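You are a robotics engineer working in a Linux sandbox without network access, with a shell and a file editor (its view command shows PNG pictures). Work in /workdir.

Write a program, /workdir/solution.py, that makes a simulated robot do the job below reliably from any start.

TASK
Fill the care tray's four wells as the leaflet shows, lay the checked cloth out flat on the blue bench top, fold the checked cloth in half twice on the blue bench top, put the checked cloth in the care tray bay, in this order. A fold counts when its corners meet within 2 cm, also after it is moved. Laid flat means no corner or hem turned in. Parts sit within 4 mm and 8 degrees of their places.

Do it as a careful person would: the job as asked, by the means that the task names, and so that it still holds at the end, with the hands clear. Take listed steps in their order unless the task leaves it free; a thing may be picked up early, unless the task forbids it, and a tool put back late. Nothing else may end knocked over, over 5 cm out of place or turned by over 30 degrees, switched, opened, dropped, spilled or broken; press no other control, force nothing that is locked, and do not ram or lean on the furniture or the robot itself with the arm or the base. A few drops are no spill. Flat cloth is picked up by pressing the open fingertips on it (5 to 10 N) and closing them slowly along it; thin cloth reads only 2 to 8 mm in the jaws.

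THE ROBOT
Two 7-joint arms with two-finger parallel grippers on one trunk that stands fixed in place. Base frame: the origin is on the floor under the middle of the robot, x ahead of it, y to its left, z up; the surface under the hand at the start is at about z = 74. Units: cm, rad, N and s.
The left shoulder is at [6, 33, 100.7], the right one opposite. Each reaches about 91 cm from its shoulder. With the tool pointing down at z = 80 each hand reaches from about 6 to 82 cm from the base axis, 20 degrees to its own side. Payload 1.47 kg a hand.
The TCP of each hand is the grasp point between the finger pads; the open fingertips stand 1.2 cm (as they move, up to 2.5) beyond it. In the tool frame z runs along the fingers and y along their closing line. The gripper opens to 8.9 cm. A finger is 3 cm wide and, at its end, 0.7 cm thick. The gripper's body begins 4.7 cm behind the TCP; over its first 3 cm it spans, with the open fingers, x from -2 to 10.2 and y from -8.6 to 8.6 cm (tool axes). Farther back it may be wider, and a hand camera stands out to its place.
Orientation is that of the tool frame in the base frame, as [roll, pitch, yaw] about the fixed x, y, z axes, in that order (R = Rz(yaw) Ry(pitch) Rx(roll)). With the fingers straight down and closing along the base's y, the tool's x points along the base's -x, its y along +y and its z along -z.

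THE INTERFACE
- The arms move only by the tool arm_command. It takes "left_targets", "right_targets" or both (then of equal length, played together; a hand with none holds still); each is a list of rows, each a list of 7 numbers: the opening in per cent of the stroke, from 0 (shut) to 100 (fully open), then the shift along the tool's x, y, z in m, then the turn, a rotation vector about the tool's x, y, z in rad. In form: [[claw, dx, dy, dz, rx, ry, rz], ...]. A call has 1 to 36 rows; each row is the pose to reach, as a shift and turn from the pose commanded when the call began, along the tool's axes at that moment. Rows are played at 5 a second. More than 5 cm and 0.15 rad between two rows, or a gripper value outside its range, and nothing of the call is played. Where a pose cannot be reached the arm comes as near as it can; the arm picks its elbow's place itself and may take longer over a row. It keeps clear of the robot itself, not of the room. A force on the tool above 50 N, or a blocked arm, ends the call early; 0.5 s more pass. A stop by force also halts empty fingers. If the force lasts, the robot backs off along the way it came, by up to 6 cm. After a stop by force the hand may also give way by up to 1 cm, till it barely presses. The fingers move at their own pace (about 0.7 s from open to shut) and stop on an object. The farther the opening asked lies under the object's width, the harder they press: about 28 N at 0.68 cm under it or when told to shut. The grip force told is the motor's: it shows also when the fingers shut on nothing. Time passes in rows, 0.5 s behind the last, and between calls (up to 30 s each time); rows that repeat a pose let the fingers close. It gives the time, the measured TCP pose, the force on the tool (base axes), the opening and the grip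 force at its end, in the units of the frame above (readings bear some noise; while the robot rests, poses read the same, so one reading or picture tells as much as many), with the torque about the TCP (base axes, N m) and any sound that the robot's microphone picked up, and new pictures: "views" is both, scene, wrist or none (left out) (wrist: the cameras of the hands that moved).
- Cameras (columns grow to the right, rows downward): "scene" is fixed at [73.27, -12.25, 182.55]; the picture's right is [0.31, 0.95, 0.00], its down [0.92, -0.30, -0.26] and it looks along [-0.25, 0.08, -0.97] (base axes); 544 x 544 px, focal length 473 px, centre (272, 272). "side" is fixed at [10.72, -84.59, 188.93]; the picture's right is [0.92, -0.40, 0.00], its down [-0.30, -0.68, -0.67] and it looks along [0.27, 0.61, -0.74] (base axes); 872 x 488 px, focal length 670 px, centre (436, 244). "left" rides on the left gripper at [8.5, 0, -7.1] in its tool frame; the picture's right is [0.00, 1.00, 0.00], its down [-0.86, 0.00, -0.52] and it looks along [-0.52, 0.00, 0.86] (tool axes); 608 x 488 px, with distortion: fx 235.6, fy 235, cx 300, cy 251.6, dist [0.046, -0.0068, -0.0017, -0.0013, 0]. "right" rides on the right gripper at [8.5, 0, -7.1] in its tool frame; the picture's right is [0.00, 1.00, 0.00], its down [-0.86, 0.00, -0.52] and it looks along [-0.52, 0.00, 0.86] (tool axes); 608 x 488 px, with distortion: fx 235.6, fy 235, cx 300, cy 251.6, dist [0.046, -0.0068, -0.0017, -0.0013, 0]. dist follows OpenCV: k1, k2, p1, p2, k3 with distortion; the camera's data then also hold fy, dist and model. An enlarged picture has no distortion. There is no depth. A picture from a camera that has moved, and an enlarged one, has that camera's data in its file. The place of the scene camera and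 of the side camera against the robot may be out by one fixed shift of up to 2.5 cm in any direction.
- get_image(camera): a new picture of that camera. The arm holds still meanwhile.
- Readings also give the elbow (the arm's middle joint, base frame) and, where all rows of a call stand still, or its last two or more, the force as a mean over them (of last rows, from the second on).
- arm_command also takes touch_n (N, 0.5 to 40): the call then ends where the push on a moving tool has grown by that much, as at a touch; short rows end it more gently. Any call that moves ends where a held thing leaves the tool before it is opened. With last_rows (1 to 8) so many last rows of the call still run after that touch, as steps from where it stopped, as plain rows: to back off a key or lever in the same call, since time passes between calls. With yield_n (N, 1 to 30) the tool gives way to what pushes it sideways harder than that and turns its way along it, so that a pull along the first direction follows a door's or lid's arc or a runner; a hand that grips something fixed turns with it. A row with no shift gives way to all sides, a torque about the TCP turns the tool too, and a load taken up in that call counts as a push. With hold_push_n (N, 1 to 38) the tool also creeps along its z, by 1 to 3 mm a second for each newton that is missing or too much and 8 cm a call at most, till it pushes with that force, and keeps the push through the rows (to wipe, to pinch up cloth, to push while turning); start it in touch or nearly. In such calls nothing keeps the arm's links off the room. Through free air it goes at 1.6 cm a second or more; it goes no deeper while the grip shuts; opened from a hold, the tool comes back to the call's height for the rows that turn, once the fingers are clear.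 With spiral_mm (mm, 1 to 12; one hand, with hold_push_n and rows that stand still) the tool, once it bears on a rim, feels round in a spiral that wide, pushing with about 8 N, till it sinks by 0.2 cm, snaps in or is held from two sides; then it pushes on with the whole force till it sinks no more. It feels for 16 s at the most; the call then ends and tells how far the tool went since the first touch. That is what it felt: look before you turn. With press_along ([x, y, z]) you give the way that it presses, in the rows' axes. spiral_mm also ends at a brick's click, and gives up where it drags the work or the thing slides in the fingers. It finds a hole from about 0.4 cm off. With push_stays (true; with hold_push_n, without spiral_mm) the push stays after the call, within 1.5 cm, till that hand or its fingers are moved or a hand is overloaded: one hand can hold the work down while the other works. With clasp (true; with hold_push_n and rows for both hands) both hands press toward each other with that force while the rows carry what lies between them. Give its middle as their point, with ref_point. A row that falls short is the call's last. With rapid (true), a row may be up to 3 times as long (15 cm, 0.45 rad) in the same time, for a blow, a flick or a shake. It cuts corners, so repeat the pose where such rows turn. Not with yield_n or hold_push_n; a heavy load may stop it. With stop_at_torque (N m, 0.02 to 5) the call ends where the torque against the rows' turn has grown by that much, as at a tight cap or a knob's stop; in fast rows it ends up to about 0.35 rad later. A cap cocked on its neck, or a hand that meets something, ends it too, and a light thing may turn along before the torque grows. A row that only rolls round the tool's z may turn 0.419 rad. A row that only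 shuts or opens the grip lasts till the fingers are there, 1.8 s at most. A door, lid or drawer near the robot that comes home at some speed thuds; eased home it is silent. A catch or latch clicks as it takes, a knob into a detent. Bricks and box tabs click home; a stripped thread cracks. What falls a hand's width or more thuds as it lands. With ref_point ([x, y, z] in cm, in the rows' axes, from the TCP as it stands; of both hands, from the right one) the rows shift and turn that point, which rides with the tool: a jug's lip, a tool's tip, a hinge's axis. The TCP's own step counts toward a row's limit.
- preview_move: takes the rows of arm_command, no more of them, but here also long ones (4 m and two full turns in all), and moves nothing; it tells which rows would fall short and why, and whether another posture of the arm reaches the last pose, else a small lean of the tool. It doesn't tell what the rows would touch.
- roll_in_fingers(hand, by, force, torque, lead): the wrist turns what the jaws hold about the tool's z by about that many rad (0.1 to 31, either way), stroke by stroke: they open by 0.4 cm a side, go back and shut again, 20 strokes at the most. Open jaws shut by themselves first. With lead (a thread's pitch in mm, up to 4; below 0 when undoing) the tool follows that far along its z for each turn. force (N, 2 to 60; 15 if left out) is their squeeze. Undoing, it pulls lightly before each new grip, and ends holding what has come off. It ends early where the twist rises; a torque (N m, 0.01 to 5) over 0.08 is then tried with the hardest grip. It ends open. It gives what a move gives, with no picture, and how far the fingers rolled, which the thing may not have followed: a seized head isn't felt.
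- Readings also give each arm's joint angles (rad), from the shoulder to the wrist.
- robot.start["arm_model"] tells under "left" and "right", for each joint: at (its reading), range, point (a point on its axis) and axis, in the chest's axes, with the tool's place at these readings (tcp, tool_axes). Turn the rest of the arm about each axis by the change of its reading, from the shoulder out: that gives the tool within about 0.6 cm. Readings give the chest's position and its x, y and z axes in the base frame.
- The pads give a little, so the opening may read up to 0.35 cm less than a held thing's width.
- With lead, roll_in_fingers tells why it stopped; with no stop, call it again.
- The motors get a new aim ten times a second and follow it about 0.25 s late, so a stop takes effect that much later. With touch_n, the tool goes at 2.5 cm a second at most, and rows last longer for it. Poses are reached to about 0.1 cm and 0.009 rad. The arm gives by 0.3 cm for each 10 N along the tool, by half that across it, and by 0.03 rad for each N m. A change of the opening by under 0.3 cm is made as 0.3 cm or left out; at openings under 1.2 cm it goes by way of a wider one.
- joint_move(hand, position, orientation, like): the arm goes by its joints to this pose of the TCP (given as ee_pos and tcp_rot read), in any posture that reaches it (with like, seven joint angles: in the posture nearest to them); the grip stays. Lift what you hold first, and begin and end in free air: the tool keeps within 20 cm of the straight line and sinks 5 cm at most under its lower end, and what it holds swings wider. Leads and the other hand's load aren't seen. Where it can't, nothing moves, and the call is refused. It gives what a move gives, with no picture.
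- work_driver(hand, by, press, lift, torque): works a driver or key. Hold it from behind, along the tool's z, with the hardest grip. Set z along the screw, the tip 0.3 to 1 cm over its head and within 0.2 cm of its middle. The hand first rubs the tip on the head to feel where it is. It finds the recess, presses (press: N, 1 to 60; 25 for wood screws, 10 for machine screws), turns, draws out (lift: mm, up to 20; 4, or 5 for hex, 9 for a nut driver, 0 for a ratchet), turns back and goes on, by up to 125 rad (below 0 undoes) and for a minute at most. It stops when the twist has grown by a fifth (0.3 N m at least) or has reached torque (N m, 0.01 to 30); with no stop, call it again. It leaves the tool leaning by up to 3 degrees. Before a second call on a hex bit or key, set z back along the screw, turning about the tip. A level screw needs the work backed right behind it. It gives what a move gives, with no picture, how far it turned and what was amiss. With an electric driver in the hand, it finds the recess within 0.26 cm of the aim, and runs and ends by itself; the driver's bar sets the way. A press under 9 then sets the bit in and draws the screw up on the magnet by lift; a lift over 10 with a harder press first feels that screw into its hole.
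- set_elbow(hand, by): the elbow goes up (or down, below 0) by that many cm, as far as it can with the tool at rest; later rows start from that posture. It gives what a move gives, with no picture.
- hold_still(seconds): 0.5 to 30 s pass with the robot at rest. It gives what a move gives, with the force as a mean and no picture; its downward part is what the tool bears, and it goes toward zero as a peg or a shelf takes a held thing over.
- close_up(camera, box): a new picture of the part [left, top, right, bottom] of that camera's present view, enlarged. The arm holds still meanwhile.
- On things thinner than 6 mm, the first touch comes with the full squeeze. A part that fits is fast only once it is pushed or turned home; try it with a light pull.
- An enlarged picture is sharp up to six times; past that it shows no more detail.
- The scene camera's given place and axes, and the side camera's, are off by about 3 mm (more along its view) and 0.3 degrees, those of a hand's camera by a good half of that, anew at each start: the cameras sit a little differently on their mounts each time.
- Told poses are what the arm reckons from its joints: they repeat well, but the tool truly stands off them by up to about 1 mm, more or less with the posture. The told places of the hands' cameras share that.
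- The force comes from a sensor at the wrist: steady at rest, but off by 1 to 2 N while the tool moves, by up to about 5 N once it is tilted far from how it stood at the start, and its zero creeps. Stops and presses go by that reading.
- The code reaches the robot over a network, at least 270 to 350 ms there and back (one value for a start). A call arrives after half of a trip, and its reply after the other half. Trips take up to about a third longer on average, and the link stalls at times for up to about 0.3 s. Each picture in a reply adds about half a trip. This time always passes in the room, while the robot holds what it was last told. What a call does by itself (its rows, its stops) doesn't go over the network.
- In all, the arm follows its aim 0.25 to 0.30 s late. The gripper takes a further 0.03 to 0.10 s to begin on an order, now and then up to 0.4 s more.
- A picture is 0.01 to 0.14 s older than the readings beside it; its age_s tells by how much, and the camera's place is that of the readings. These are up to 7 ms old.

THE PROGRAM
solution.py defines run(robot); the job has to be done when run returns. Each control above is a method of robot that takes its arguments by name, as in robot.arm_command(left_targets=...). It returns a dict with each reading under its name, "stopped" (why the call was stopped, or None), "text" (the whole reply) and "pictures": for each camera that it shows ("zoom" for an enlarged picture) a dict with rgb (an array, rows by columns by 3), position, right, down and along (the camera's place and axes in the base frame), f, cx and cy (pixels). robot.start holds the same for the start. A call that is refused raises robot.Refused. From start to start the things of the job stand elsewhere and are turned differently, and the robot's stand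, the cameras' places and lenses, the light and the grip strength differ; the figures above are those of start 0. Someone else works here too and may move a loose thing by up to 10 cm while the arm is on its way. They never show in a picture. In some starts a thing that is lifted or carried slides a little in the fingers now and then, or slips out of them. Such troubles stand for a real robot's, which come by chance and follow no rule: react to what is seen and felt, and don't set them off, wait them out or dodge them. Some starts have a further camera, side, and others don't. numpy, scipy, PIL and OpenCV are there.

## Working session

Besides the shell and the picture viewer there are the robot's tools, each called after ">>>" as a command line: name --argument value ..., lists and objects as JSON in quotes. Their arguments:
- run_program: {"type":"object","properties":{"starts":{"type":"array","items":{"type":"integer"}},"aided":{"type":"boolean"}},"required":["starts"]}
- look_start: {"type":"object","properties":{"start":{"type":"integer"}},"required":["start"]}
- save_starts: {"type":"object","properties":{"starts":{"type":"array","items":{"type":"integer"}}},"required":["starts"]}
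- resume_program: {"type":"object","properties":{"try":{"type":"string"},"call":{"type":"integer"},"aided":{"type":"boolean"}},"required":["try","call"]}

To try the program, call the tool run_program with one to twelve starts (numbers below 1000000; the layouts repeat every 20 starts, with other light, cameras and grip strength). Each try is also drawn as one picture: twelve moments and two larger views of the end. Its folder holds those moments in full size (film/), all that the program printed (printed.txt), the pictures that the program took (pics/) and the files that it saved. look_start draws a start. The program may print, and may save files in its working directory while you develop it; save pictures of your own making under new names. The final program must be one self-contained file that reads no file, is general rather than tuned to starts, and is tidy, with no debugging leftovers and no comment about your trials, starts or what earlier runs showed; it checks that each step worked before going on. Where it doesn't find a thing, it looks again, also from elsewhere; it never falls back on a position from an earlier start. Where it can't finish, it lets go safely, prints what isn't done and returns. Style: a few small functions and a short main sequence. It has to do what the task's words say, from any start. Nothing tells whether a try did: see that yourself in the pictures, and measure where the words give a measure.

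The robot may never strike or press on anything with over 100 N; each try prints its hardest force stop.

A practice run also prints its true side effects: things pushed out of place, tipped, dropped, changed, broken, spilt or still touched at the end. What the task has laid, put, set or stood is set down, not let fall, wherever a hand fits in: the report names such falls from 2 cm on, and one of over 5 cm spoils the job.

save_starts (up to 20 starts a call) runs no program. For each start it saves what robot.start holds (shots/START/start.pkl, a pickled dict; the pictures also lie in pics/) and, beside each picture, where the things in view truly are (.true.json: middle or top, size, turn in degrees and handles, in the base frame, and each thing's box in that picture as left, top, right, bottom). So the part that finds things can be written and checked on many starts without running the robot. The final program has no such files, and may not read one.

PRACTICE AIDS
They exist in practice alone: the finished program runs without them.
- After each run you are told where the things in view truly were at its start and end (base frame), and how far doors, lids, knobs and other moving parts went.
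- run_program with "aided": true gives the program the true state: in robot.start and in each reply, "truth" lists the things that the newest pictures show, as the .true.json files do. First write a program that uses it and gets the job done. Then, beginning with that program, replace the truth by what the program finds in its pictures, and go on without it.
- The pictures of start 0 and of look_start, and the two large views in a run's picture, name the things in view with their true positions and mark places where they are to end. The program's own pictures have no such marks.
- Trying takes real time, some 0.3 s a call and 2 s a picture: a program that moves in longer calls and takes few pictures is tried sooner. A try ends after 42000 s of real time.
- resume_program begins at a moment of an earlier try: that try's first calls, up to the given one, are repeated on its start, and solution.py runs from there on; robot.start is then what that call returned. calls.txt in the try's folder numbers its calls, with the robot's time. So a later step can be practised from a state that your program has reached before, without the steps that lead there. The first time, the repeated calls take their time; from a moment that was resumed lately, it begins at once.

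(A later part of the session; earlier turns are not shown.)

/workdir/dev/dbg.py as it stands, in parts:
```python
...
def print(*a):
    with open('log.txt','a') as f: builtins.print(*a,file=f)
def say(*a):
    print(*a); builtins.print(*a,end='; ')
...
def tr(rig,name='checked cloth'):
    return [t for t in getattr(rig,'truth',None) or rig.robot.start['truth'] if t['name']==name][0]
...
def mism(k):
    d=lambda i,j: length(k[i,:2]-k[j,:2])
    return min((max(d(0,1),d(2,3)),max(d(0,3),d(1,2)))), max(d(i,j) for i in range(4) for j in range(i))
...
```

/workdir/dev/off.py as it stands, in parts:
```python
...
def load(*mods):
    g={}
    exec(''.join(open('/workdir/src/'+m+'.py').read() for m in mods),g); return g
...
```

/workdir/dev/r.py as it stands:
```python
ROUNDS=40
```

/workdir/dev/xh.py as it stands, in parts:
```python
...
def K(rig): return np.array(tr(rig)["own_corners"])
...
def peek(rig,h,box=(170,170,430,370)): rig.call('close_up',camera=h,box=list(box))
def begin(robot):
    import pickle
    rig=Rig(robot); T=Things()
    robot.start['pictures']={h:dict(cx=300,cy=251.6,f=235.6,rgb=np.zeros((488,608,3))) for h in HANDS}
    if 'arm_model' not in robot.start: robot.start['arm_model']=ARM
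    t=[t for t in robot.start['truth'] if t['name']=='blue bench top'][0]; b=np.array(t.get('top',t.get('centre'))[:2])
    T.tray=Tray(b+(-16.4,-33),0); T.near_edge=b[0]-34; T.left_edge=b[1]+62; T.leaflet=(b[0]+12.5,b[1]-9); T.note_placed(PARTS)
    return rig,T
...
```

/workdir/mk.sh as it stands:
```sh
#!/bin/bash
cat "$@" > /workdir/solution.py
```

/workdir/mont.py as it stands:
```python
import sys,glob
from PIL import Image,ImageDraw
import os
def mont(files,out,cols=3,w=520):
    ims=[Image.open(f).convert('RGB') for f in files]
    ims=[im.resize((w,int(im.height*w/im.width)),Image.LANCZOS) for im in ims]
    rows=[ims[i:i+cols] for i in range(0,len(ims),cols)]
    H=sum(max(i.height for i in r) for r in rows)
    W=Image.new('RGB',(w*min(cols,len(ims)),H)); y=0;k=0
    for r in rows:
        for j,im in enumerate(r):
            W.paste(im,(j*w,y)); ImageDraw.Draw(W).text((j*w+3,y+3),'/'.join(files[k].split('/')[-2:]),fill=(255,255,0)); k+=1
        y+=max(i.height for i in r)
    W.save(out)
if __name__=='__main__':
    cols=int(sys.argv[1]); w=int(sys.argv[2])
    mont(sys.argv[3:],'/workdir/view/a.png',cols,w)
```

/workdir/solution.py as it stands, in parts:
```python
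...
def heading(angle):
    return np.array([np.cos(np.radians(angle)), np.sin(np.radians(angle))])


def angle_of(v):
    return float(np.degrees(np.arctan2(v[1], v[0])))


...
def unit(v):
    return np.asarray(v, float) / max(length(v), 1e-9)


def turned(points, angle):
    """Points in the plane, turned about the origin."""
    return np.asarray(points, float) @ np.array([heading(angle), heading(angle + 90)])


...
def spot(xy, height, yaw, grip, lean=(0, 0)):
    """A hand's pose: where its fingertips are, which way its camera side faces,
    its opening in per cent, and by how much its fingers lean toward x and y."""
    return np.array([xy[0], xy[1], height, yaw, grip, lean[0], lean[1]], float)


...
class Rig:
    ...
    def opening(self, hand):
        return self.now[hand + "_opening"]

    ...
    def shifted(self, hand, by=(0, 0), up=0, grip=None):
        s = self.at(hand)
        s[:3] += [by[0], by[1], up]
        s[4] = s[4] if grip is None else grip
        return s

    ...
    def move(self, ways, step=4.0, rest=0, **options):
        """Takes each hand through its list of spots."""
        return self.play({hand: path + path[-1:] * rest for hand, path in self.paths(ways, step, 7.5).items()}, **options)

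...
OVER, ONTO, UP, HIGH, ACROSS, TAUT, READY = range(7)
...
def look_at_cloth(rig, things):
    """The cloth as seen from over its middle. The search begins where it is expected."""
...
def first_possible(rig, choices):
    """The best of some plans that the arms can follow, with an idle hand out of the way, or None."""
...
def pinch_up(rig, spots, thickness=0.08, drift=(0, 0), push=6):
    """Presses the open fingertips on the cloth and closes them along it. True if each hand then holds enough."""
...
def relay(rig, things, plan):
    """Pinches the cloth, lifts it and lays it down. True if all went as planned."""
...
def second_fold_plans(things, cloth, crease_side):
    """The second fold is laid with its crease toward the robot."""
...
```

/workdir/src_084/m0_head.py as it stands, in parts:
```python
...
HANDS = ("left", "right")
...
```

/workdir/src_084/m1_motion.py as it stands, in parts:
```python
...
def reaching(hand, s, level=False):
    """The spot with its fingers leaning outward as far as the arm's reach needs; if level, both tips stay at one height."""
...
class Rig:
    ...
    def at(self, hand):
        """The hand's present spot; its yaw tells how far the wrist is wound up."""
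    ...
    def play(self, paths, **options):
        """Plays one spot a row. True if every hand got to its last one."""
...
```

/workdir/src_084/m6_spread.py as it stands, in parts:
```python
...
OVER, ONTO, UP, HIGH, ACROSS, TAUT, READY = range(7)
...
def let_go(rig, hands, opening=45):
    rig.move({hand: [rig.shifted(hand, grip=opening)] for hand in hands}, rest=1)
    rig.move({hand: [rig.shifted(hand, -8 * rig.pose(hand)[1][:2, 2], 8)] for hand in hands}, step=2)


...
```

```bash
cd /workdir; cat > dev/xf.py <<'E'
ROUNDS=30
G={}
def setup(robot):
    rig,T=begin(robot); k=K(rig); t=tr(rig); mid=np.array(t.get('centre',t.get('top'))[:2])
    T.cloth=mid; cloth=look_at_cloth(rig,T); k=K(rig)
    side=angle_of(cloth.centre-k[:,:2].mean(0))
    G.update(rig=rig,T=T,k0=k,cloth=cloth,side=side)
    return rig,T,cloth,side
def order(plan):
    k=G['k0']; (first,c),(second,h)=((hand,w[ONTO]) for hand,w in plan.ways.items())
    G['out']=out=unit(h[:2]-c[:2]); G['mid']=h[:2]
    turn=plan.ways[second][-1,3]-h[3]; lead=heading(plan.direction-turn); G['lead']=turned(out,90)*np.sign(turned(out,90)@lead)
    a=(k[:,:2]-h[:2])@G['lead']; low=list(np.argsort(-a)[:2]); up=list(np.argsort(a)[:2])
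    G['low'],G['up']=low,up
def flat_state(tag):
    k=K(G['rig']); o=G['low']+G['up']; say(tag,np.abs((k[o,:2]-G['mid'])@G['lead']),(k[o,:2]-G['mid'])@G['out'],k[o,2]-74)
def fin_state(tag,plan):
    k=K(G['rig']); o=G['low']+G['up']; r=np.c_[turned(k[:,:2]-plan.middle,-plan.direction),k[:,2]-74][o]
    say(tag,r[:,0]-r[:,0].min(),r[:,1]-r[:,1].mean(),r[:,2],np.round(mism(k)[1],1))
def cc(rig,tag=''):
    k=K(rig); o=G['low']+G['up']; say('\n'+tag,k[o,2]-k[o,2].min(),round(k[o,2].min()-74,1))
def trial(robot,take,jitter=(0,0,0,0)):
    global pinch_doubled
    rig,T,cloth,side=setup(robot)
    plan=first_possible(rig,second_fold_plans(T,cloth,side)); order(plan)
    for (hand,way),j in zip(plan.ways.items(),(jitter[:2],jitter[2:])): way[:UP+1,:2]+=j[0]*G['lead']+j[1]*G['out']
    flat_state('start')
    pinch_doubled=take
    ok=relay(rig,T,plan); fin_state('\nlaid %s'%ok,plan)
    return rig,T,plan
E
cat > dev/x29.py <<'E'
def take(rig,spots):
    (first, crease), (second, hems) = spots.items()
    rig.move({hand: [s + [0, 0, 6, 0, 0, 0, 0]] for hand, s in spots.items()})
    pinch_up(rig, {first: crease}); flat_state('\npinched'); peek(rig,second,(150,150,450,400))
    rig.move({first: [rig.shifted(first, up=3.5)]}, step=1); flat_state('\nlifted'); peek(rig,second,(150,150,450,400))
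    for grip in (hems[4],40,25,0):
        rig.move({second:[spot(hems[:2], 0.7, hems[3], grip, hems[5:])]},step=1.5,rest=1); flat_state('\n%d'%grip); peek(rig,second,(180,200,420,400))
    say(rig.opening(first),rig.opening(second))
    return True
def run(robot): trial(robot,take)
E
cat > dev/xb.sh <<'E'
#!/bin/bash
cd /workdir; ./mk.sh src/m[0-7]*.py dev/dbg.py dev/r.py dev/xh.py dev/xf.py "$@"
E
chmod +x dev/xb.sh; dev/xb.sh dev/x29.py; python3 -c "import ast;ast.parse(open('/workdir/solution.py').read())"; python3 - <<'E'
import pickle,json,glob
f=glob.glob('/workdir/start0/pics/*scene*.true.json') or glob.glob('/workdir/shots/0/pics/*scene*.true.json')
d=json.load(open(f[0])); 
for t in (d if isinstance(d,list) else d.get('things',d)): 
    if 'cloth' in t['name']: print(t)
E
```

```text
{'name': 'checked cloth', 'centre': [46.1, 40.6, 75.6], 'corners': [[59.0, 38.7, 75.5], [39.5, 49.8, 75.1], [33.6, 39.7, 74.9], [52.3, 32.2, 77.3]], 'top_z': 80.7, 'own_corners': [[41.1, 45.5, 74.1], [33.6, 39.7, 74.9], [54.0, 40.8, 74.1], [52.5, 50.4, 74.1]], 'lies_open': 0.29, 'box': [420, 183, 501, 282]}
```

>>> resume_program --try "084_start92" --call 151 --aided true

```text
start 92: the program ran to its end; ended at 401 s after 26 calls; force stops 0; side effects: none; picture: runs/085_start92/film.png
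truly, at the start (base frame, cm): flax oil bottle middle [68.7, -9.5, 78.9], turned 19.0 degrees; wax tin middle [58.5, 9.5, 75.7], turned 89.0 degrees; scouring salt jar middle [51.5, 5.1, 77.5], turned -132.0 degrees; pot brush middle [69.7, -21.5, 77.5], turned 146.0 degrees; checked cloth middle [61.8, 43.9, 75.7], its own corners [[56.5, 47.4, 74.1], [48.9, 40.8, 74.7], [69.8, 44.6, 74.1], [68.5, 54.7, 74.1]], 31% lying open; blue bench top top [63.0, 10.0, 74.0], turned -90.0 degrees; care tray bay top [43.6, -23.0, 74.6], turned -90.0 degrees
truly, at the end (base frame, cm): flax oil bottle middle [57.5, -14.8, 80.3], turned 19.0 degrees; wax tin middle [57.4, -20.3, 77.1], turned 10.0 degrees; scouring salt jar middle [57.5, -25.9, 78.9], turned -131.0 degrees; pot brush middle [57.5, -31.1, 78.9], turned 146.0 degrees; checked cloth middle [49.1, 16.5, 74.4], its own corners [[58.3, 9.8, 74.6], [58.8, 11.0, 74.1], [58.6, 10.6, 74.1], [56.8, 9.9, 74.2]], 26% lying open; blue bench top top [63.0, 10.0, 74.0], turned -90.0 degrees; care tray bay top [43.6, -23.0, 74.6], turned -90.0 degrees; care tray middle [46.6, -23.0, 75.4], turned -90.0 degrees
3: 52% (0.6) start [17.0, 16.6, 16.9, 16.7] [1.9, 2.4, 2.0, 1.7] [0.1, 0.1, 0.3, 0.1]; 
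pinched [16.7, 16.4, 16.6, 16.3] [0.0, 0.5, 0.5, 0.2] [0.1, 0.1, 0.3, 0.1]; 
lifted [16.1, 15.7, 15.9, 15.6] [-0.3, 0.0, 0.1, -0.2] [0.1, 0.1, 0.3, 0.1]; 
55 [16.1, 15.8, 15.9, 15.6] [-0.3, 0.1, 0.1, -0.2] [0.1, 0.1, 0.3, 0.1]; 
40 [15.5, 15.1, 15.4, 15.4] [-0.1, 0.3, 0.3, -0.1] [0.1, 0.1, 0.3, 0.1]; 
25 [15.4, 14.7, 15.1, 15.2] [0.0, 0.5, 0.4, 0.0] [0.1, 0.1, 0.3, 0.1]; 
0 [13.5, 13.0, 13.2, 13.1] [1.2, 1.5, 1.6, 1.1] [0.1, 0.1, 0.3, 0.1]; 0.4 0.51; 
hang [0.3, 1.4, 1.7, 0.0] 2.6; 
laid True [0.3, 2.2, 0.8, 0.0] [-0.1, 0.1, 0.6, -0.5] [0.1, 0.2, 0.6, 0.1] 2.3;
```

```bash
cd /workdir; ls runs/085_start92/pics; python3 mont.py 3 520 $(ls runs/085_start92/pics/*zoom*.png | tail -6)
```

```text
188_zoom.json
188_zoom.png
191_zoom.json
191_zoom.png
200_zoom.json
200_zoom.png
202_zoom.json
202_zoom.png
204_zoom.json
204_zoom.png
206_zoom.json
206_zoom.png
208_zoom.json
208_zoom.png
210_zoom.json
210_zoom.png
```

View /workdir/view/a.png

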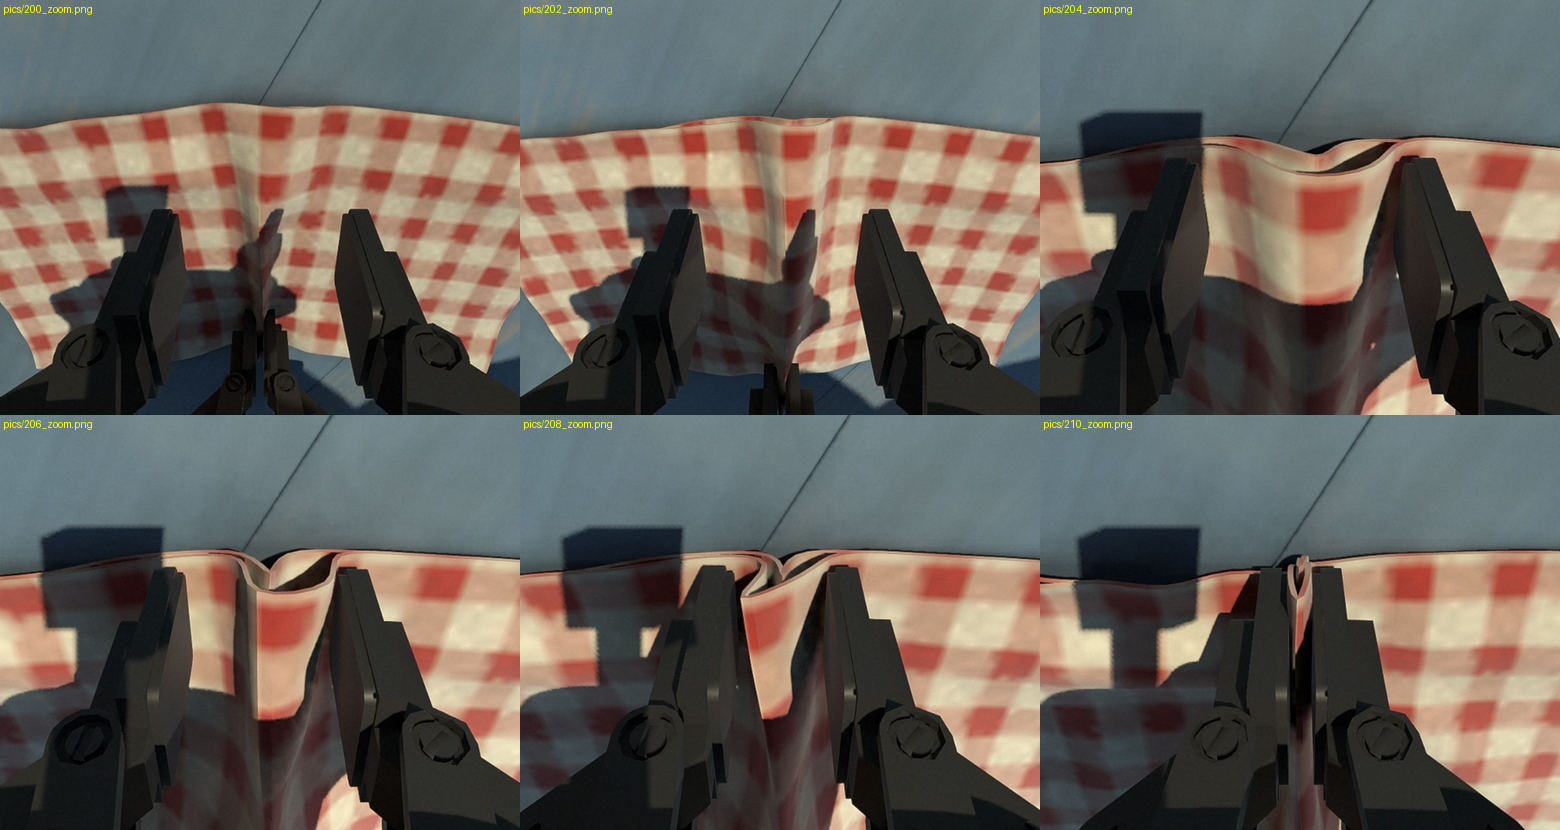

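```bash
cd /workdir; cat >> dev/xf.py <<'E'
def pairs(tag):
    rig=G['rig']; k=K(rig); c=np.mean([rig.at(h)[:3] for h in HANDS],axis=0); o=G['low']+G['up']
    a,b=(rig.at(h)[:3] for h in G['hands']); u=unit(b-a); r=k[o]-[0,0,74]-b; al=r@u; d=np.linalg.norm(r-np.outer(al,u),axis=1)
    say('\n'+tag,d,al,round(rig.opening(G['hands'][1]),2),np.round(rig.now[G['hands'][1]+'_force'],1))
E
cat > dev/x29.py <<'E'
def take(rig,spots):
    (first, crease), (second, hems) = spots.items(); G['hands']=(first,second)
    rig.move({hand: [s + [0, 0, 6, 0, 0, 0, 0]] for hand, s in spots.items()})
    pinch_up(rig, {first: crease})
    rig.move({first: [rig.shifted(first, up=3.5)]}, step=1)
    shutting = [spot(hems[:2], 0.7, hems[3], grip, hems[5:]) for grip in (hems[4], 30, 0, 0)]
    rig.move({second: shutting[:1]}, step=1.5); rig.play({second: shutting}); pairs('shut')
    for z in (2,4,7,10,14,17,20):
        rig.move({h:[spot(s[:2],max(z,4 if h==first else 0),s[3],0)] for h,s in spots.items()},step=2.5); pairs('z%d'%z)
        if z in (4,10,20): peek(rig,second,(220,170,380,330))
    raise SystemExit
def run(robot):
    try: trial(robot,take)
    except SystemExit: pass
E
dev/xb.sh dev/x29.py
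```

```text
(no output)
```

>>> resume_program --try "084_start92" --call 151 --aided true

```text
start 92: the program ran to its end; ended at 394 s after 23 calls; force stops 0; side effects: oiling cloth is still touched; picture: runs/086_start92/film.png
truly, at the start (base frame, cm): flax oil bottle middle [68.7, -9.5, 78.9], turned 19.0 degrees; wax tin middle [58.5, 9.5, 75.7], turned 89.0 degrees; scouring salt jar middle [51.5, 5.1, 77.5], turned -132.0 degrees; pot brush middle [69.7, -21.5, 77.5], turned 146.0 degrees; checked cloth middle [61.8, 43.9, 75.7], its own corners [[56.5, 47.4, 74.1], [48.9, 40.8, 74.7], [69.8, 44.6, 74.1], [68.5, 54.7, 74.1]], 31% lying open; blue bench top top [63.0, 10.0, 74.0], turned -90.0 degrees; care tray bay top [43.6, -23.0, 74.6], turned -90.0 degrees
truly, at the end (base frame, cm): flax oil bottle middle [57.5, -14.8, 80.3], turned 19.0 degrees; wax tin middle [57.4, -20.3, 77.1], turned 10.0 degrees; scouring salt jar middle [57.5, -25.9, 78.9], turned -131.0 degrees; pot brush middle [57.5, -31.1, 78.9], turned 146.0 degrees; checked cloth middle [52.3, 17.3, 87.6], its own corners [[56.0, 9.9, 80.8], [54.6, 10.4, 80.3], [54.2, 9.8, 80.2], [54.0, 9.7, 81.0]], 7% lying open; blue bench top top [63.0, 10.0, 74.0], turned -90.0 degrees; care tray bay top [43.6, -23.0, 74.6], turned -90.0 degrees; care tray middle [46.6, -23.0, 75.4], turned -90.0 degrees
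3: 51% (0.6) start [17.0, 16.6, 16.9, 16.6] [1.9, 2.4, 2.1, 1.7] [0.1, 0.1, 0.3, 0.1]; 
shut [13.6, 13.2, 13.4, 13.3] [1.4, 1.7, 1.7, 1.4] 0.47 [-0.6, 0.1, 0.2]; 
z2 [13.5, 13.0, 13.3, 13.3] [2.0, 2.2, 1.9, 1.6] 0.47 [0.3, -0.1, 0.1]; 
z4 [13.2, 12.8, 13.0, 12.9] [2.3, 2.5, 2.5, 2.1] 0.47 [-0.3, 0.2, 0.0]; 
z7 [12.3, 11.9, 12.1, 12.1] [3.0, 3.3, 3.2, 2.8] 0.47 [0.0, 0.1, -0.7]; 
z10 [12.1, 11.7, 11.6, 11.7] [3.4, 3.6, 3.5, 3.1] 0.47 [-0.2, -0.2, -0.5]; 
z14 [13.4, 12.7, 13.2, 13.5] [3.0, 2.7, 2.5, 2.1] 0.47 [0.3, -0.5, -0.6]; 
z17 [13.7, 13.0, 13.3, 13.6] [2.1, 2.0, 2.5, 1.6] 0.47 [-0.3, -0.4, -0.8]; 
z20 [13.8, 13.1, 13.1, 13.6] [1.9, 1.8, 2.8, 1.5] 0.47 [-0.1, -0.1, -0.4];
```

```bash
cd /workdir; python3 mont.py 3 520 $(ls runs/086_start92/pics/*zoom*.png | tail -3)
```

```text
(no output)
```

View /workdir/view/a.png

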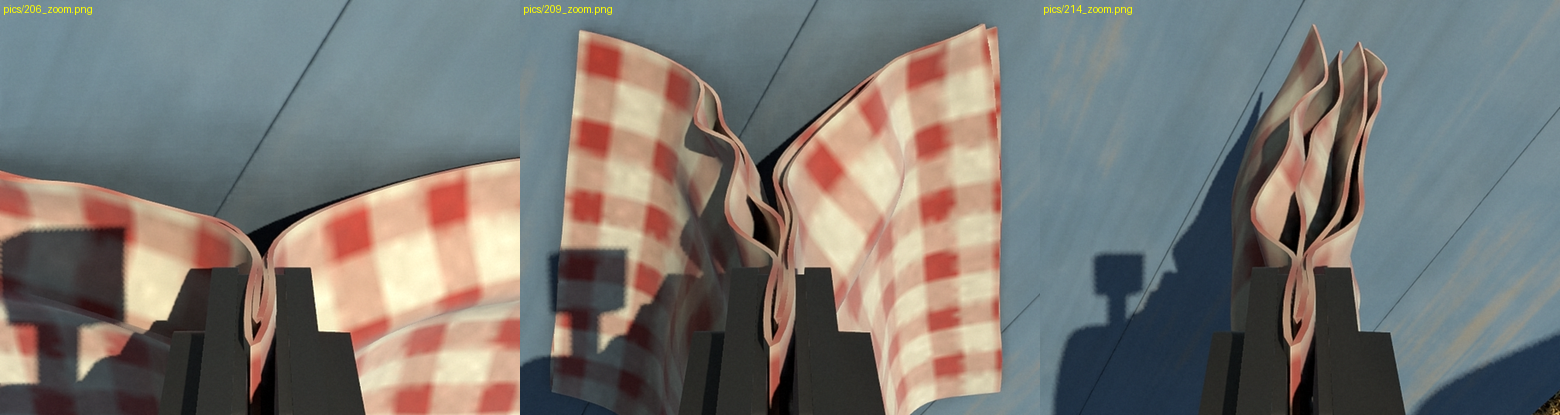

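```bash
cd /workdir; cat > dev/x29.py <<'E'
def run(robot):
    rig,T,cloth,side=setup(robot)
    plan=first_possible(rig,second_fold_plans(T,cloth,side)); order(plan); W=plan.ways; G['hands']=first,second=tuple(W)
    say({h:np.round(w[[ONTO,HIGH,ACROSS,READY]][:,:4]).tolist() for h,w in W.items()})
    rig.move({h:w[:1] for h,w in W.items()})
    pinch_doubled(rig,{h:w[ONTO] for h,w in W.items()}); pairs('shut')
    for a,b,name in ((UP,ACROSS,'high'),(ACROSS,TAUT,'across'),(READY,READY+1,'ready')):
        rig.move({h:w[a:b] for h,w in W.items()},step=2.5); pairs(name); peek(rig,second,(220,170,380,330))
    rig.move({h:w[READY+1:] for h,w in W.items()},step=2); let_go(rig,W,30); fin_state('\nlaid',plan)
E
dev/xb.sh dev/x29.py
```

```text
(no output)
```

>>> resume_program --try "084_start92" --call 151 --aided true

```text
start 92: the program ran to its end; ended at 401 s after 22 calls; force stops 0; side effects: none; picture: runs/087_start92/film.png
truly, at the start (base frame, cm): flax oil bottle middle [68.7, -9.5, 78.9], turned 19.0 degrees; wax tin middle [58.5, 9.5, 75.7], turned 89.0 degrees; scouring salt jar middle [51.5, 5.1, 77.5], turned -132.0 degrees; pot brush middle [69.7, -21.5, 77.5], turned 146.0 degrees; checked cloth middle [61.8, 43.9, 75.7], its own corners [[56.5, 47.4, 74.1], [48.9, 40.8, 74.7], [69.8, 44.6, 74.1], [68.5, 54.7, 74.1]], 31% lying open; blue bench top top [63.0, 10.0, 74.0], turned -90.0 degrees; care tray bay top [43.6, -23.0, 74.6], turned -90.0 degrees
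truly, at the end (base frame, cm): flax oil bottle middle [57.5, -14.8, 80.3], turned 19.0 degrees; wax tin middle [57.4, -20.3, 77.1], turned 10.0 degrees; scouring salt jar middle [57.5, -25.9, 78.9], turned -131.0 degrees; pot brush middle [57.5, -31.1, 78.9], turned 146.0 degrees; checked cloth middle [48.9, 16.5, 74.5], its own corners [[57.7, 9.3, 74.7], [58.8, 11.3, 74.3], [59.0, 10.8, 74.1], [55.6, 9.3, 74.5]], 26% lying open; blue bench top top [63.0, 10.0, 74.0], turned -90.0 degrees; care tray bay top [43.6, -23.0, 74.6], turned -90.0 degrees; care tray middle [46.6, -23.0, 75.4], turned -90.0 degrees
3: 51% (0.6) {'left': [[49.0, 23.0, 0.0, 119.0], [49.0, 23.0, 20.0, 119.0], [63.0, 27.0, 20.0, 105.0], [63.0, 27.0, 17.0, 105.0]], 'right': [[55.0, 12.0, 0.0, 299.0], [55.0, 12.0, 20.0, 299.0], [67.0, 15.0, 20.0, 285.0], [67.0, 15.0, 17.0, 285.0]]}; 
shut [15.0, 13.5, 13.6, 14.5] [0.5, 1.5, 1.7, 0.7] 0.44 [0.5, 0.1, 2.4]; 
high [15.3, 12.9, 13.1, 15.0] [1.6, 2.3, 2.7, 1.0] 0.4 [-0.2, -0.3, -0.4]; 
across [15.3, 13.1, 12.8, 15.0] [1.3, 1.6, 3.3, 0.8] 0.4 [0.4, 0.1, -0.8]; 
ready [15.3, 13.1, 12.8, 15.0] [1.6, 1.8, 3.4, 1.0] 0.4 [0.4, -0.2, 0.2]; 
laid [0.0, 3.7, 1.6, 0.1] [-0.3, 0.3, 0.8, -0.8] [0.1, 0.5, 0.7, 0.3] 3.8;
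```

```bash
cd /workdir; python3 mont.py 3 520 $(ls runs/087_start92/pics/*zoom*.png | tail -3)
```

```text
(no output)
```

View /workdir/view/a.png

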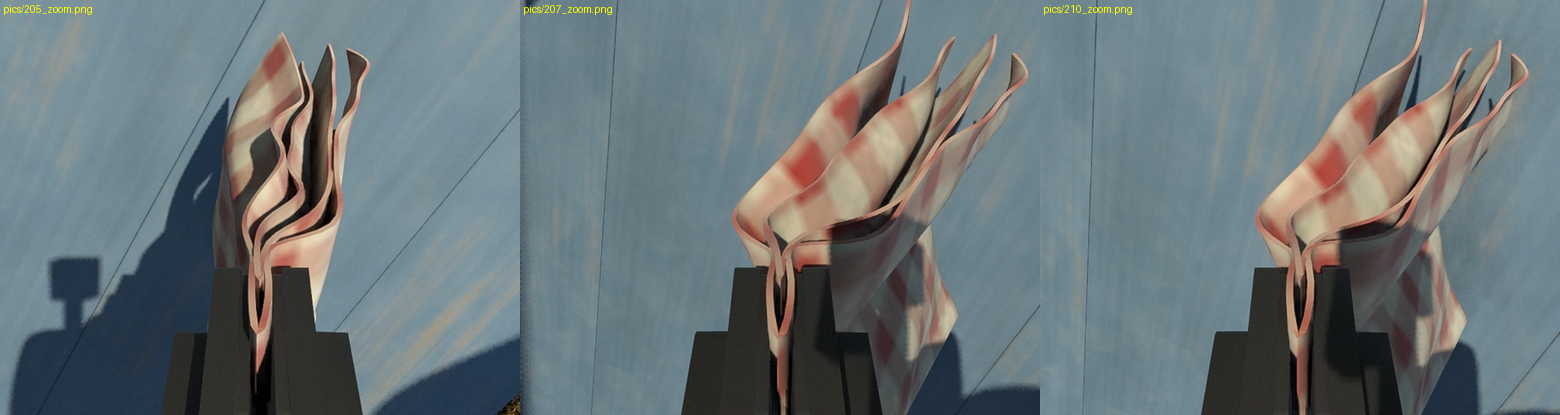

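```bash
cd /workdir; cat > dev/x30.py <<'E'
def run(robot):
    rig,T,cloth,side=setup(robot)
    plan=first_possible(rig,second_fold_plans(T,cloth,side)); order(plan); W=plan.ways; G['hands']=first,second=tuple(W)
    rig.move({h:w[:1] for h,w in W.items()})
    crease,hems=(w[ONTO] for w in W.values()); out=G['out']
    rig.move({first:[crease+[0,0,6,0,0,0,0]],second:[spot(hems[:2]+4*out,7,hems[3],100)]})
    pinch_up(rig,{first:crease}); flat_state('\npinched')
    for z,lean in ((3.7,0),(3.7,15),(3.7,30),(3.7,45),(6,45)):
        rig.move({first:[spot(crease[:2],z,crease[3],0,lean*out)]},step=1); flat_state('\nz%.0f l%d'%(z,lean)); peek(rig,second,(170,190,430,400))
E
dev/xb.sh dev/x30.py
```

```text
(no output)
```

>>> resume_program --try "084_start92" --call 151 --aided true

```text
start 92: the program ran to its end; ended at 386 s after 20 calls; force stops 0; side effects: oiling cloth is still touched; picture: runs/088_start92/film.png
truly, at the start (base frame, cm): flax oil bottle middle [68.7, -9.5, 78.9], turned 19.0 degrees; wax tin middle [58.5, 9.5, 75.7], turned 89.0 degrees; scouring salt jar middle [51.5, 5.1, 77.5], turned -132.0 degrees; pot brush middle [69.7, -21.5, 77.5], turned 146.0 degrees; checked cloth middle [61.8, 43.9, 75.7], its own corners [[56.5, 47.4, 74.1], [48.9, 40.8, 74.7], [69.8, 44.6, 74.1], [68.5, 54.7, 74.1]], 31% lying open; blue bench top top [63.0, 10.0, 74.0], turned -90.0 degrees; care tray bay top [43.6, -23.0, 74.6], turned -90.0 degrees
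truly, at the end (base frame, cm): flax oil bottle middle [57.5, -14.8, 80.3], turned 19.0 degrees; wax tin middle [57.4, -20.3, 77.1], turned 10.0 degrees; scouring salt jar middle [57.5, -25.9, 78.9], turned -131.0 degrees; pot brush middle [57.5, -31.1, 78.9], turned 146.0 degrees; checked cloth middle [51.2, 19.0, 76.0], its own corners [[66.9, 19.3, 74.3], [66.6, 19.5, 74.1], [42.5, 5.9, 74.1], [43.1, 6.1, 74.2]], 39% lying open; blue bench top top [63.0, 10.0, 74.0], turned -90.0 degrees; care tray bay top [43.6, -23.0, 74.6], turned -90.0 degrees; care tray middle [46.6, -23.0, 75.4], turned -90.0 degrees; leaflet middle [85.9, -20.0, 87.3], turned -90.0 degrees
3: 52% (0.6) 
pinched [16.7, 16.4, 16.5, 16.2] [0.4, 0.7, 0.7, 0.5] [0.1, 0.1, 0.3, 0.1]; 
z4 l0 [16.2, 15.9, 16.0, 15.8] [0.1, 0.4, 0.4, 0.1] [0.1, 0.1, 0.3, 0.1]; 
z4 l15 [16.0, 15.5, 15.8, 15.6] [0.0, 0.3, 0.3, 0.1] [0.1, 0.2, 0.3, 0.1]; 
z4 l30 [15.8, 15.3, 15.5, 15.3] [0.0, 0.3, 0.3, 0.1] [0.1, 0.2, 0.3, 0.1]; 
z4 l45 [15.2, 14.7, 15.0, 14.9] [0.1, 0.3, 0.3, -0.1] [0.1, 0.2, 0.3, 0.1]; 
z6 l45 [14.0, 13.4, 13.8, 13.6] [-0.4, -0.3, -0.2, -0.5] [0.1, 0.2, 0.3, 0.1];
```

```bash
cd /workdir; python3 mont.py 3 520 $(ls runs/088_start92/pics/*zoom*.png | tail -5)
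```

```text
(no output)
```

View /workdir/view/a.png

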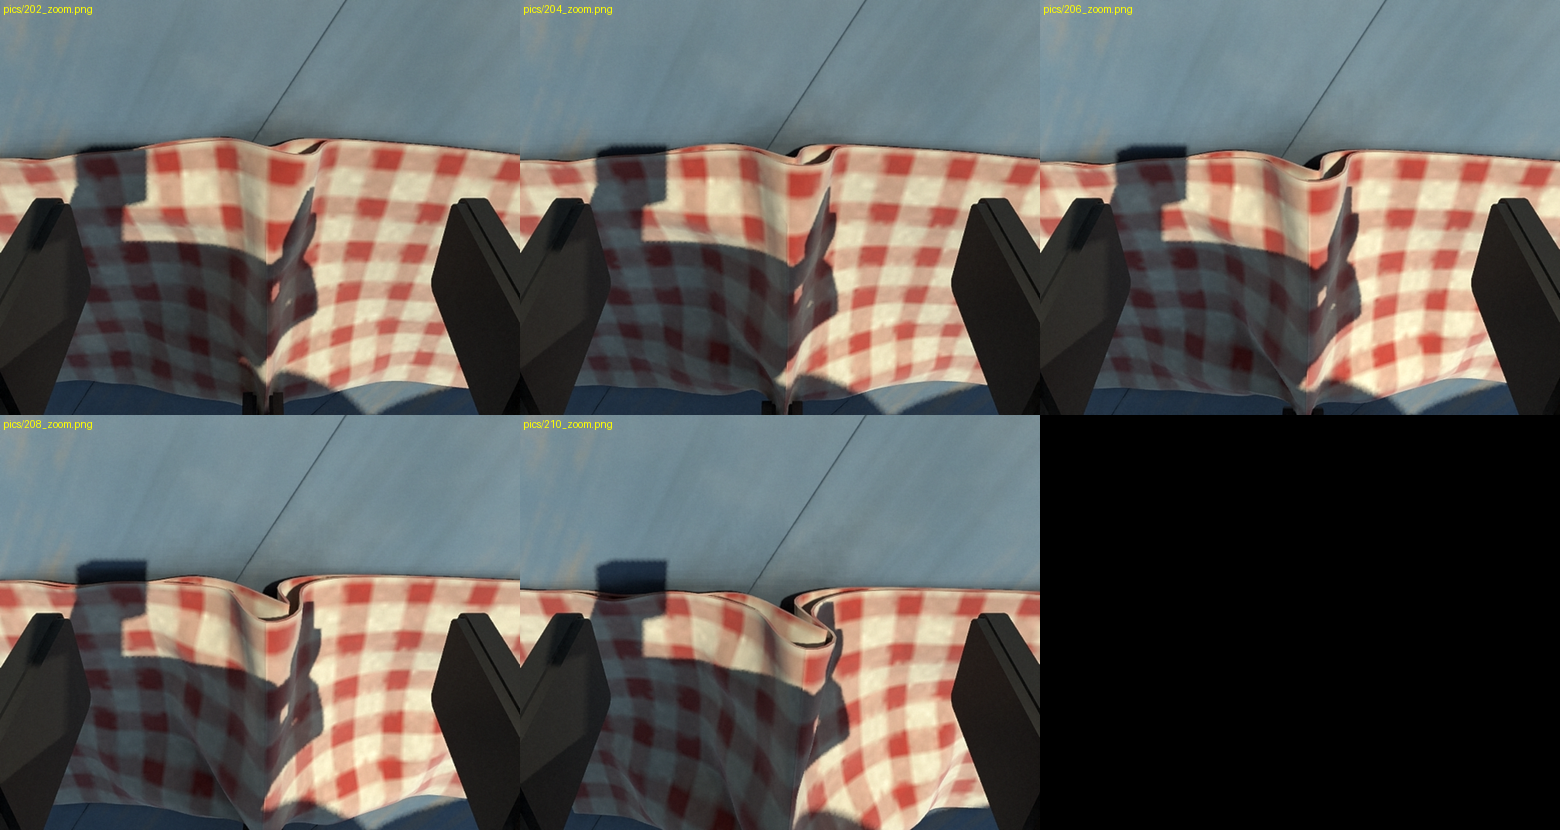

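```bash
cd /workdir; cat > dev/x31.py <<'E'
def run(robot):
    rig,T,cloth,side=setup(robot)
    plan=first_possible(rig,second_fold_plans(T,cloth,side)); order(plan); W=plan.ways; G['hands']=first,second=tuple(W)
    rig.move({h:w[:1] for h,w in W.items()})
    crease,hems=(w[ONTO] for w in W.values()); out=G['out']
    def C(z,lean=0): return spot(crease[:2],z,crease[3],0,lean*out)
    def H(z,grip,lean=0,inn=0): return spot(hems[:2]-inn*out,z,hems[3],grip,-lean*out)
    rig.move({first:[crease+[0,0,6,0,0,0,0]],second:[H(6,55)]})
    pinch_up(rig,{first:crease})
    exec(STEPS)
    rig.move({h:w[HIGH:TAUT] for h,w in W.items()},step=2.5); rig.move({h:w[READY:READY+1] for h,w in W.items()},step=3,rest=3); pairs('ready'); peek(rig,second,(220,170,380,330))
    rig.move({h:w[READY+1:] for h,w in W.items()},step=2); let_go(rig,W,30); fin_state('\nlaid',plan)
E
cat > dev/v.py <<'E'
STEPS='''
rig.move({first:[C(3)],second:[H(1.2,55)]},step=1.5)
rig.move({first:[C(7.5)]},step=1); pairs('lifted'); peek(rig,second,(180,200,420,400))
rig.play({second:[H(1.2,g) for g in (55,30,0,0)]}); pairs('shut'); peek(rig,second,(220,200,380,360))
rig.move({first:[C(7.5)],second:[H(7.5,0)]},step=2)
'''
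E
dev/xb.sh dev/x31.py dev/v.py
```

```text
(no output)
```

>>> resume_program --try "084_start92" --call 151 --aided true

```text
start 92: the program ran to its end; ended at 405 s after 22 calls; force stops 0; side effects: none; picture: runs/089_start92/film.png
truly, at the start (base frame, cm): flax oil bottle middle [68.7, -9.5, 78.9], turned 19.0 degrees; wax tin middle [58.5, 9.5, 75.7], turned 89.0 degrees; scouring salt jar middle [51.5, 5.1, 77.5], turned -132.0 degrees; pot brush middle [69.7, -21.5, 77.5], turned 146.0 degrees; checked cloth middle [61.8, 43.9, 75.7], its own corners [[56.5, 47.4, 74.1], [48.9, 40.8, 74.7], [69.8, 44.6, 74.1], [68.5, 54.7, 74.1]], 31% lying open; blue bench top top [63.0, 10.0, 74.0], turned -90.0 degrees; care tray bay top [43.6, -23.0, 74.6], turned -90.0 degrees
truly, at the end (base frame, cm): flax oil bottle middle [57.5, -14.8, 80.3], turned 19.0 degrees; wax tin middle [57.4, -20.3, 77.1], turned 10.0 degrees; scouring salt jar middle [57.5, -25.9, 78.9], turned -131.0 degrees; pot brush middle [57.5, -31.1, 78.9], turned 146.0 degrees; checked cloth middle [48.4, 16.5, 74.6], its own corners [[57.4, 9.6, 75.7], [57.4, 10.1, 74.7], [57.6, 10.0, 74.5], [54.1, 9.5, 75.2]], 26% lying open; blue bench top top [63.0, 10.0, 74.0], turned -90.0 degrees; care tray bay top [43.6, -23.0, 74.6], turned -90.0 degrees; care tray middle [46.6, -23.0, 75.4], turned -90.0 degrees
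3: 52% (0.6) 
lifted [14.5, 14.1, 14.2, 14.0] [-0.6, -0.5, -0.2, -0.3] 4.88 [-0.2, -0.4, -0.1]; 
shut [13.2, 12.6, 13.6, 13.5] [-0.4, -0.2, -0.1, -0.3] 0.65 [-0.1, -0.2, 0.2]; 
ready [13.3, 12.5, 12.9, 13.0] [1.1, 0.9, -0.2, 0.9] 0.65 [0.5, 0.2, -0.2]; 
laid [0.0, 3.5, 0.3, 0.2] [0.1, -0.4, 0.4, -0.1] [0.5, 1.2, 1.7, 0.7] 3.5;
```

```bash
cd /workdir; python3 mont.py 3 520 $(ls runs/089_start92/pics/*zoom*.png | tail -3)
```

```text
(no output)
```

View /workdir/view/a.png

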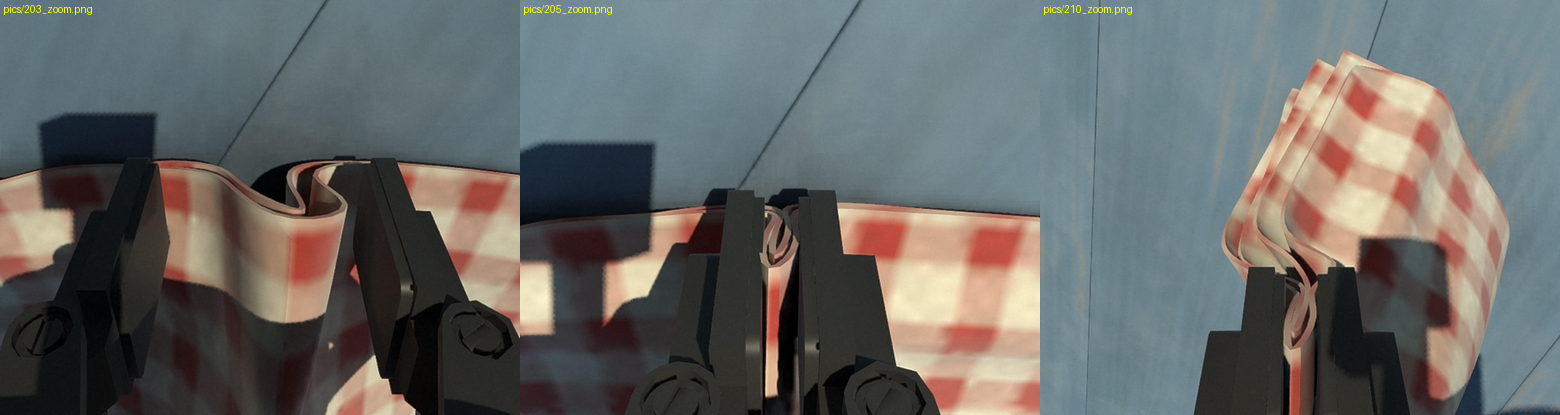

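```bash
cd /workdir; cat >> dev/xf.py <<'E'
def widen(W,hand,out,by,down):
    w=W[hand]
    for i in range(UP,len(w)):
        w[i,:2]+=by*turned(out,w[i,3]-w[ONTO,3]); w[i,2]=max(w[i,2]-down,0.8)
E
cat > dev/v.py <<'E'
STEPS='''
rig.move({first:[C(3)],second:[H(1.2,55,20)]},step=1.5)
rig.move({first:[C(7.5)]},step=1); pairs('lifted')
rig.play({second:[H(1.2,g,20) for g in (55,30,0,0)]}); pairs('shut'); peek(rig,second,(220,200,380,360))
rig.move({first:[C(7.5)],second:[H(6.3,0,0,-1.45)]},step=1.5); pairs('level')
widen(W,second,out,1.45,1.2)
'''
E
dev/xb.sh dev/x31.py dev/v.py
```

```text
(no output)
```

>>> resume_program --try "084_start92" --call 151 --aided true

```text
start 92: the program ran to its end; ended at 407 s after 21 calls; force stops 0; side effects: none; picture: runs/090_start92/film.png
truly, at the start (base frame, cm): flax oil bottle middle [68.7, -9.5, 78.9], turned 19.0 degrees; wax tin middle [58.5, 9.5, 75.7], turned 89.0 degrees; scouring salt jar middle [51.5, 5.1, 77.5], turned -132.0 degrees; pot brush middle [69.7, -21.5, 77.5], turned 146.0 degrees; checked cloth middle [61.8, 43.9, 75.7], its own corners [[56.5, 47.4, 74.1], [48.9, 40.8, 74.7], [69.8, 44.6, 74.1], [68.5, 54.7, 74.1]], 31% lying open; blue bench top top [63.0, 10.0, 74.0], turned -90.0 degrees; care tray bay top [43.6, -23.0, 74.6], turned -90.0 degrees
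truly, at the end (base frame, cm): flax oil bottle middle [57.5, -14.8, 80.3], turned 19.0 degrees; wax tin middle [57.4, -20.3, 77.1], turned 10.0 degrees; scouring salt jar middle [57.5, -25.9, 78.9], turned -131.0 degrees; pot brush middle [57.5, -31.1, 78.9], turned 146.0 degrees; checked cloth middle [48.8, 16.0, 74.4], its own corners [[57.9, 9.0, 74.6], [58.2, 9.6, 74.3], [58.3, 9.7, 74.1], [56.5, 9.2, 74.2]], 26% lying open; blue bench top top [63.0, 10.0, 74.0], turned -90.0 degrees; care tray bay top [43.6, -23.0, 74.6], turned -90.0 degrees; care tray middle [46.6, -23.0, 75.4], turned -90.0 degrees
3: 52% (0.6) 
lifted [14.3, 13.8, 14.1, 14.0] [-0.5, -0.3, -0.2, -0.3] 4.88 [0.0, -0.1, 0.1]; 
shut [13.4, 12.9, 13.3, 13.2] [-0.4, -0.2, 0.1, -0.1] 0.44 [0.3, 0.1, 0.0]; 
level [13.1, 12.6, 12.7, 12.8] [-0.2, 0.1, 0.3, 0.1] 0.44 [0.0, 0.1, -0.2]; 
ready [14.0, 13.0, 12.7, 13.6] [2.0, 1.6, 2.4, 1.9] 0.44 [0.6, 0.0, -0.6]; 
laid [0.0, 1.9, 0.6, 0.1] [-0.2, -0.1, 0.4, -0.1] [0.1, 0.2, 0.6, 0.3] 1.9;
```

```bash
cd /workdir; python3 mont.py 3 520 $(ls runs/090_start92/pics/*zoom*.png | tail -2) $(ls runs/090_start92/film/* | tail -4 | head -1)
```

```text
(no output)
```

View /workdir/view/a.png

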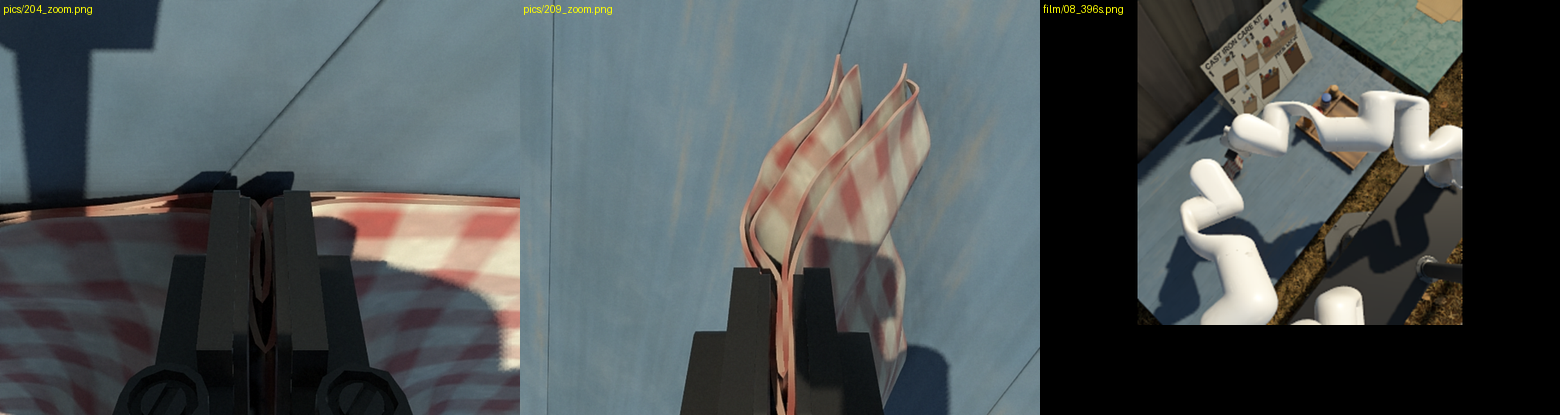

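```bash
cd /workdir; cat > dev/x32.py <<'E'
def run(robot):
    rig,T,cloth,side=setup(robot)
    plan=first_possible(rig,second_fold_plans(T,cloth,side)); order(plan); W=plan.ways; G['hands']=first,second=tuple(W)
    rig.move({h:w[:1] for h,w in W.items()})
    crease,hems=(w[ONTO] for w in W.values()); out=G['out']
    def C(z,lean=0): return spot(crease[:2],z,crease[3],0,lean*out)
    def H(z,grip,lean=0,inn=0): return spot(hems[:2]-inn*out,z,hems[3],grip,-lean*out)
    rig.move({first:[crease+[0,0,6,0,0,0,0]],second:[H(6,55)]})
    pinch_up(rig,{first:crease})
    exec(STEPS)
    d=heading(plan.direction); base={h:w[READY].copy() for h,w in W.items()}
    def at(a,z,lead):
        return {h:spot(b[:2]+(a+15)*d,max(z+b[2]-17,0.8),b[3],0,-lead*d) for h,b in base.items()}
    def way(course): return {h:[at(*p)[h] for p in course] for h in HANDS}
    def go(course,**o): return rig.move(way(course),**o)
    def fast(course): return rig.play({h:[reaching(h,s) for s in w] for h,w in way(course).items()},rapid=True)
    def st(tag):
        k=K(rig); o=G['low']+G['up']; r=np.c_[turned(k[:,:2]-plan.middle,-plan.direction),k[:,2]-74][o]
        say(tag,r[:,0]-r[:,0].min(),r[:,2],np.round(mism(k)[1],1))
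    rig.move({h:w[HIGH:TAUT] for h,w in W.items()},step=2.5)
    for i,(name,code) in enumerate(VARIANTS):
        if i: go([(0,6,15),(-8,14,10),(-15,18,15)],step=4)
        go([(-15,17,15)],step=3,rest=3); st('\n'+name); exec(code); st('=>')
    let_go(rig,W,30); fin_state('\nlaid',plan)
E
cat >> dev/v.py <<'E'
VARIANTS=[('steep2','go([(-12.5,12,15),(2,2.8,25),(8,1.3,25)],step=2)'),
('arc','fast([(-9,13,20),(-1,6,25),(4,2.2,25),(8,1.5,25),(8,1.5,25)])'),
('jerk','go([(-11,12,15),(0,2.8,25),(1,1.5,25)],step=2); st("pre"); fast([(13,1.5,25)]*2)'),
('arc2','fast([(-6,9,20),(4,2.2,25),(8,1.5,25),(8,1.5,25)])'),
('steep3','go([(-14,14.5,15),(-13,10,15),(2,2.8,25),(8,1.3,25)],step=2)')]
E
dev/xb.sh dev/x32.py dev/v.py
```

```text
(no output)
```

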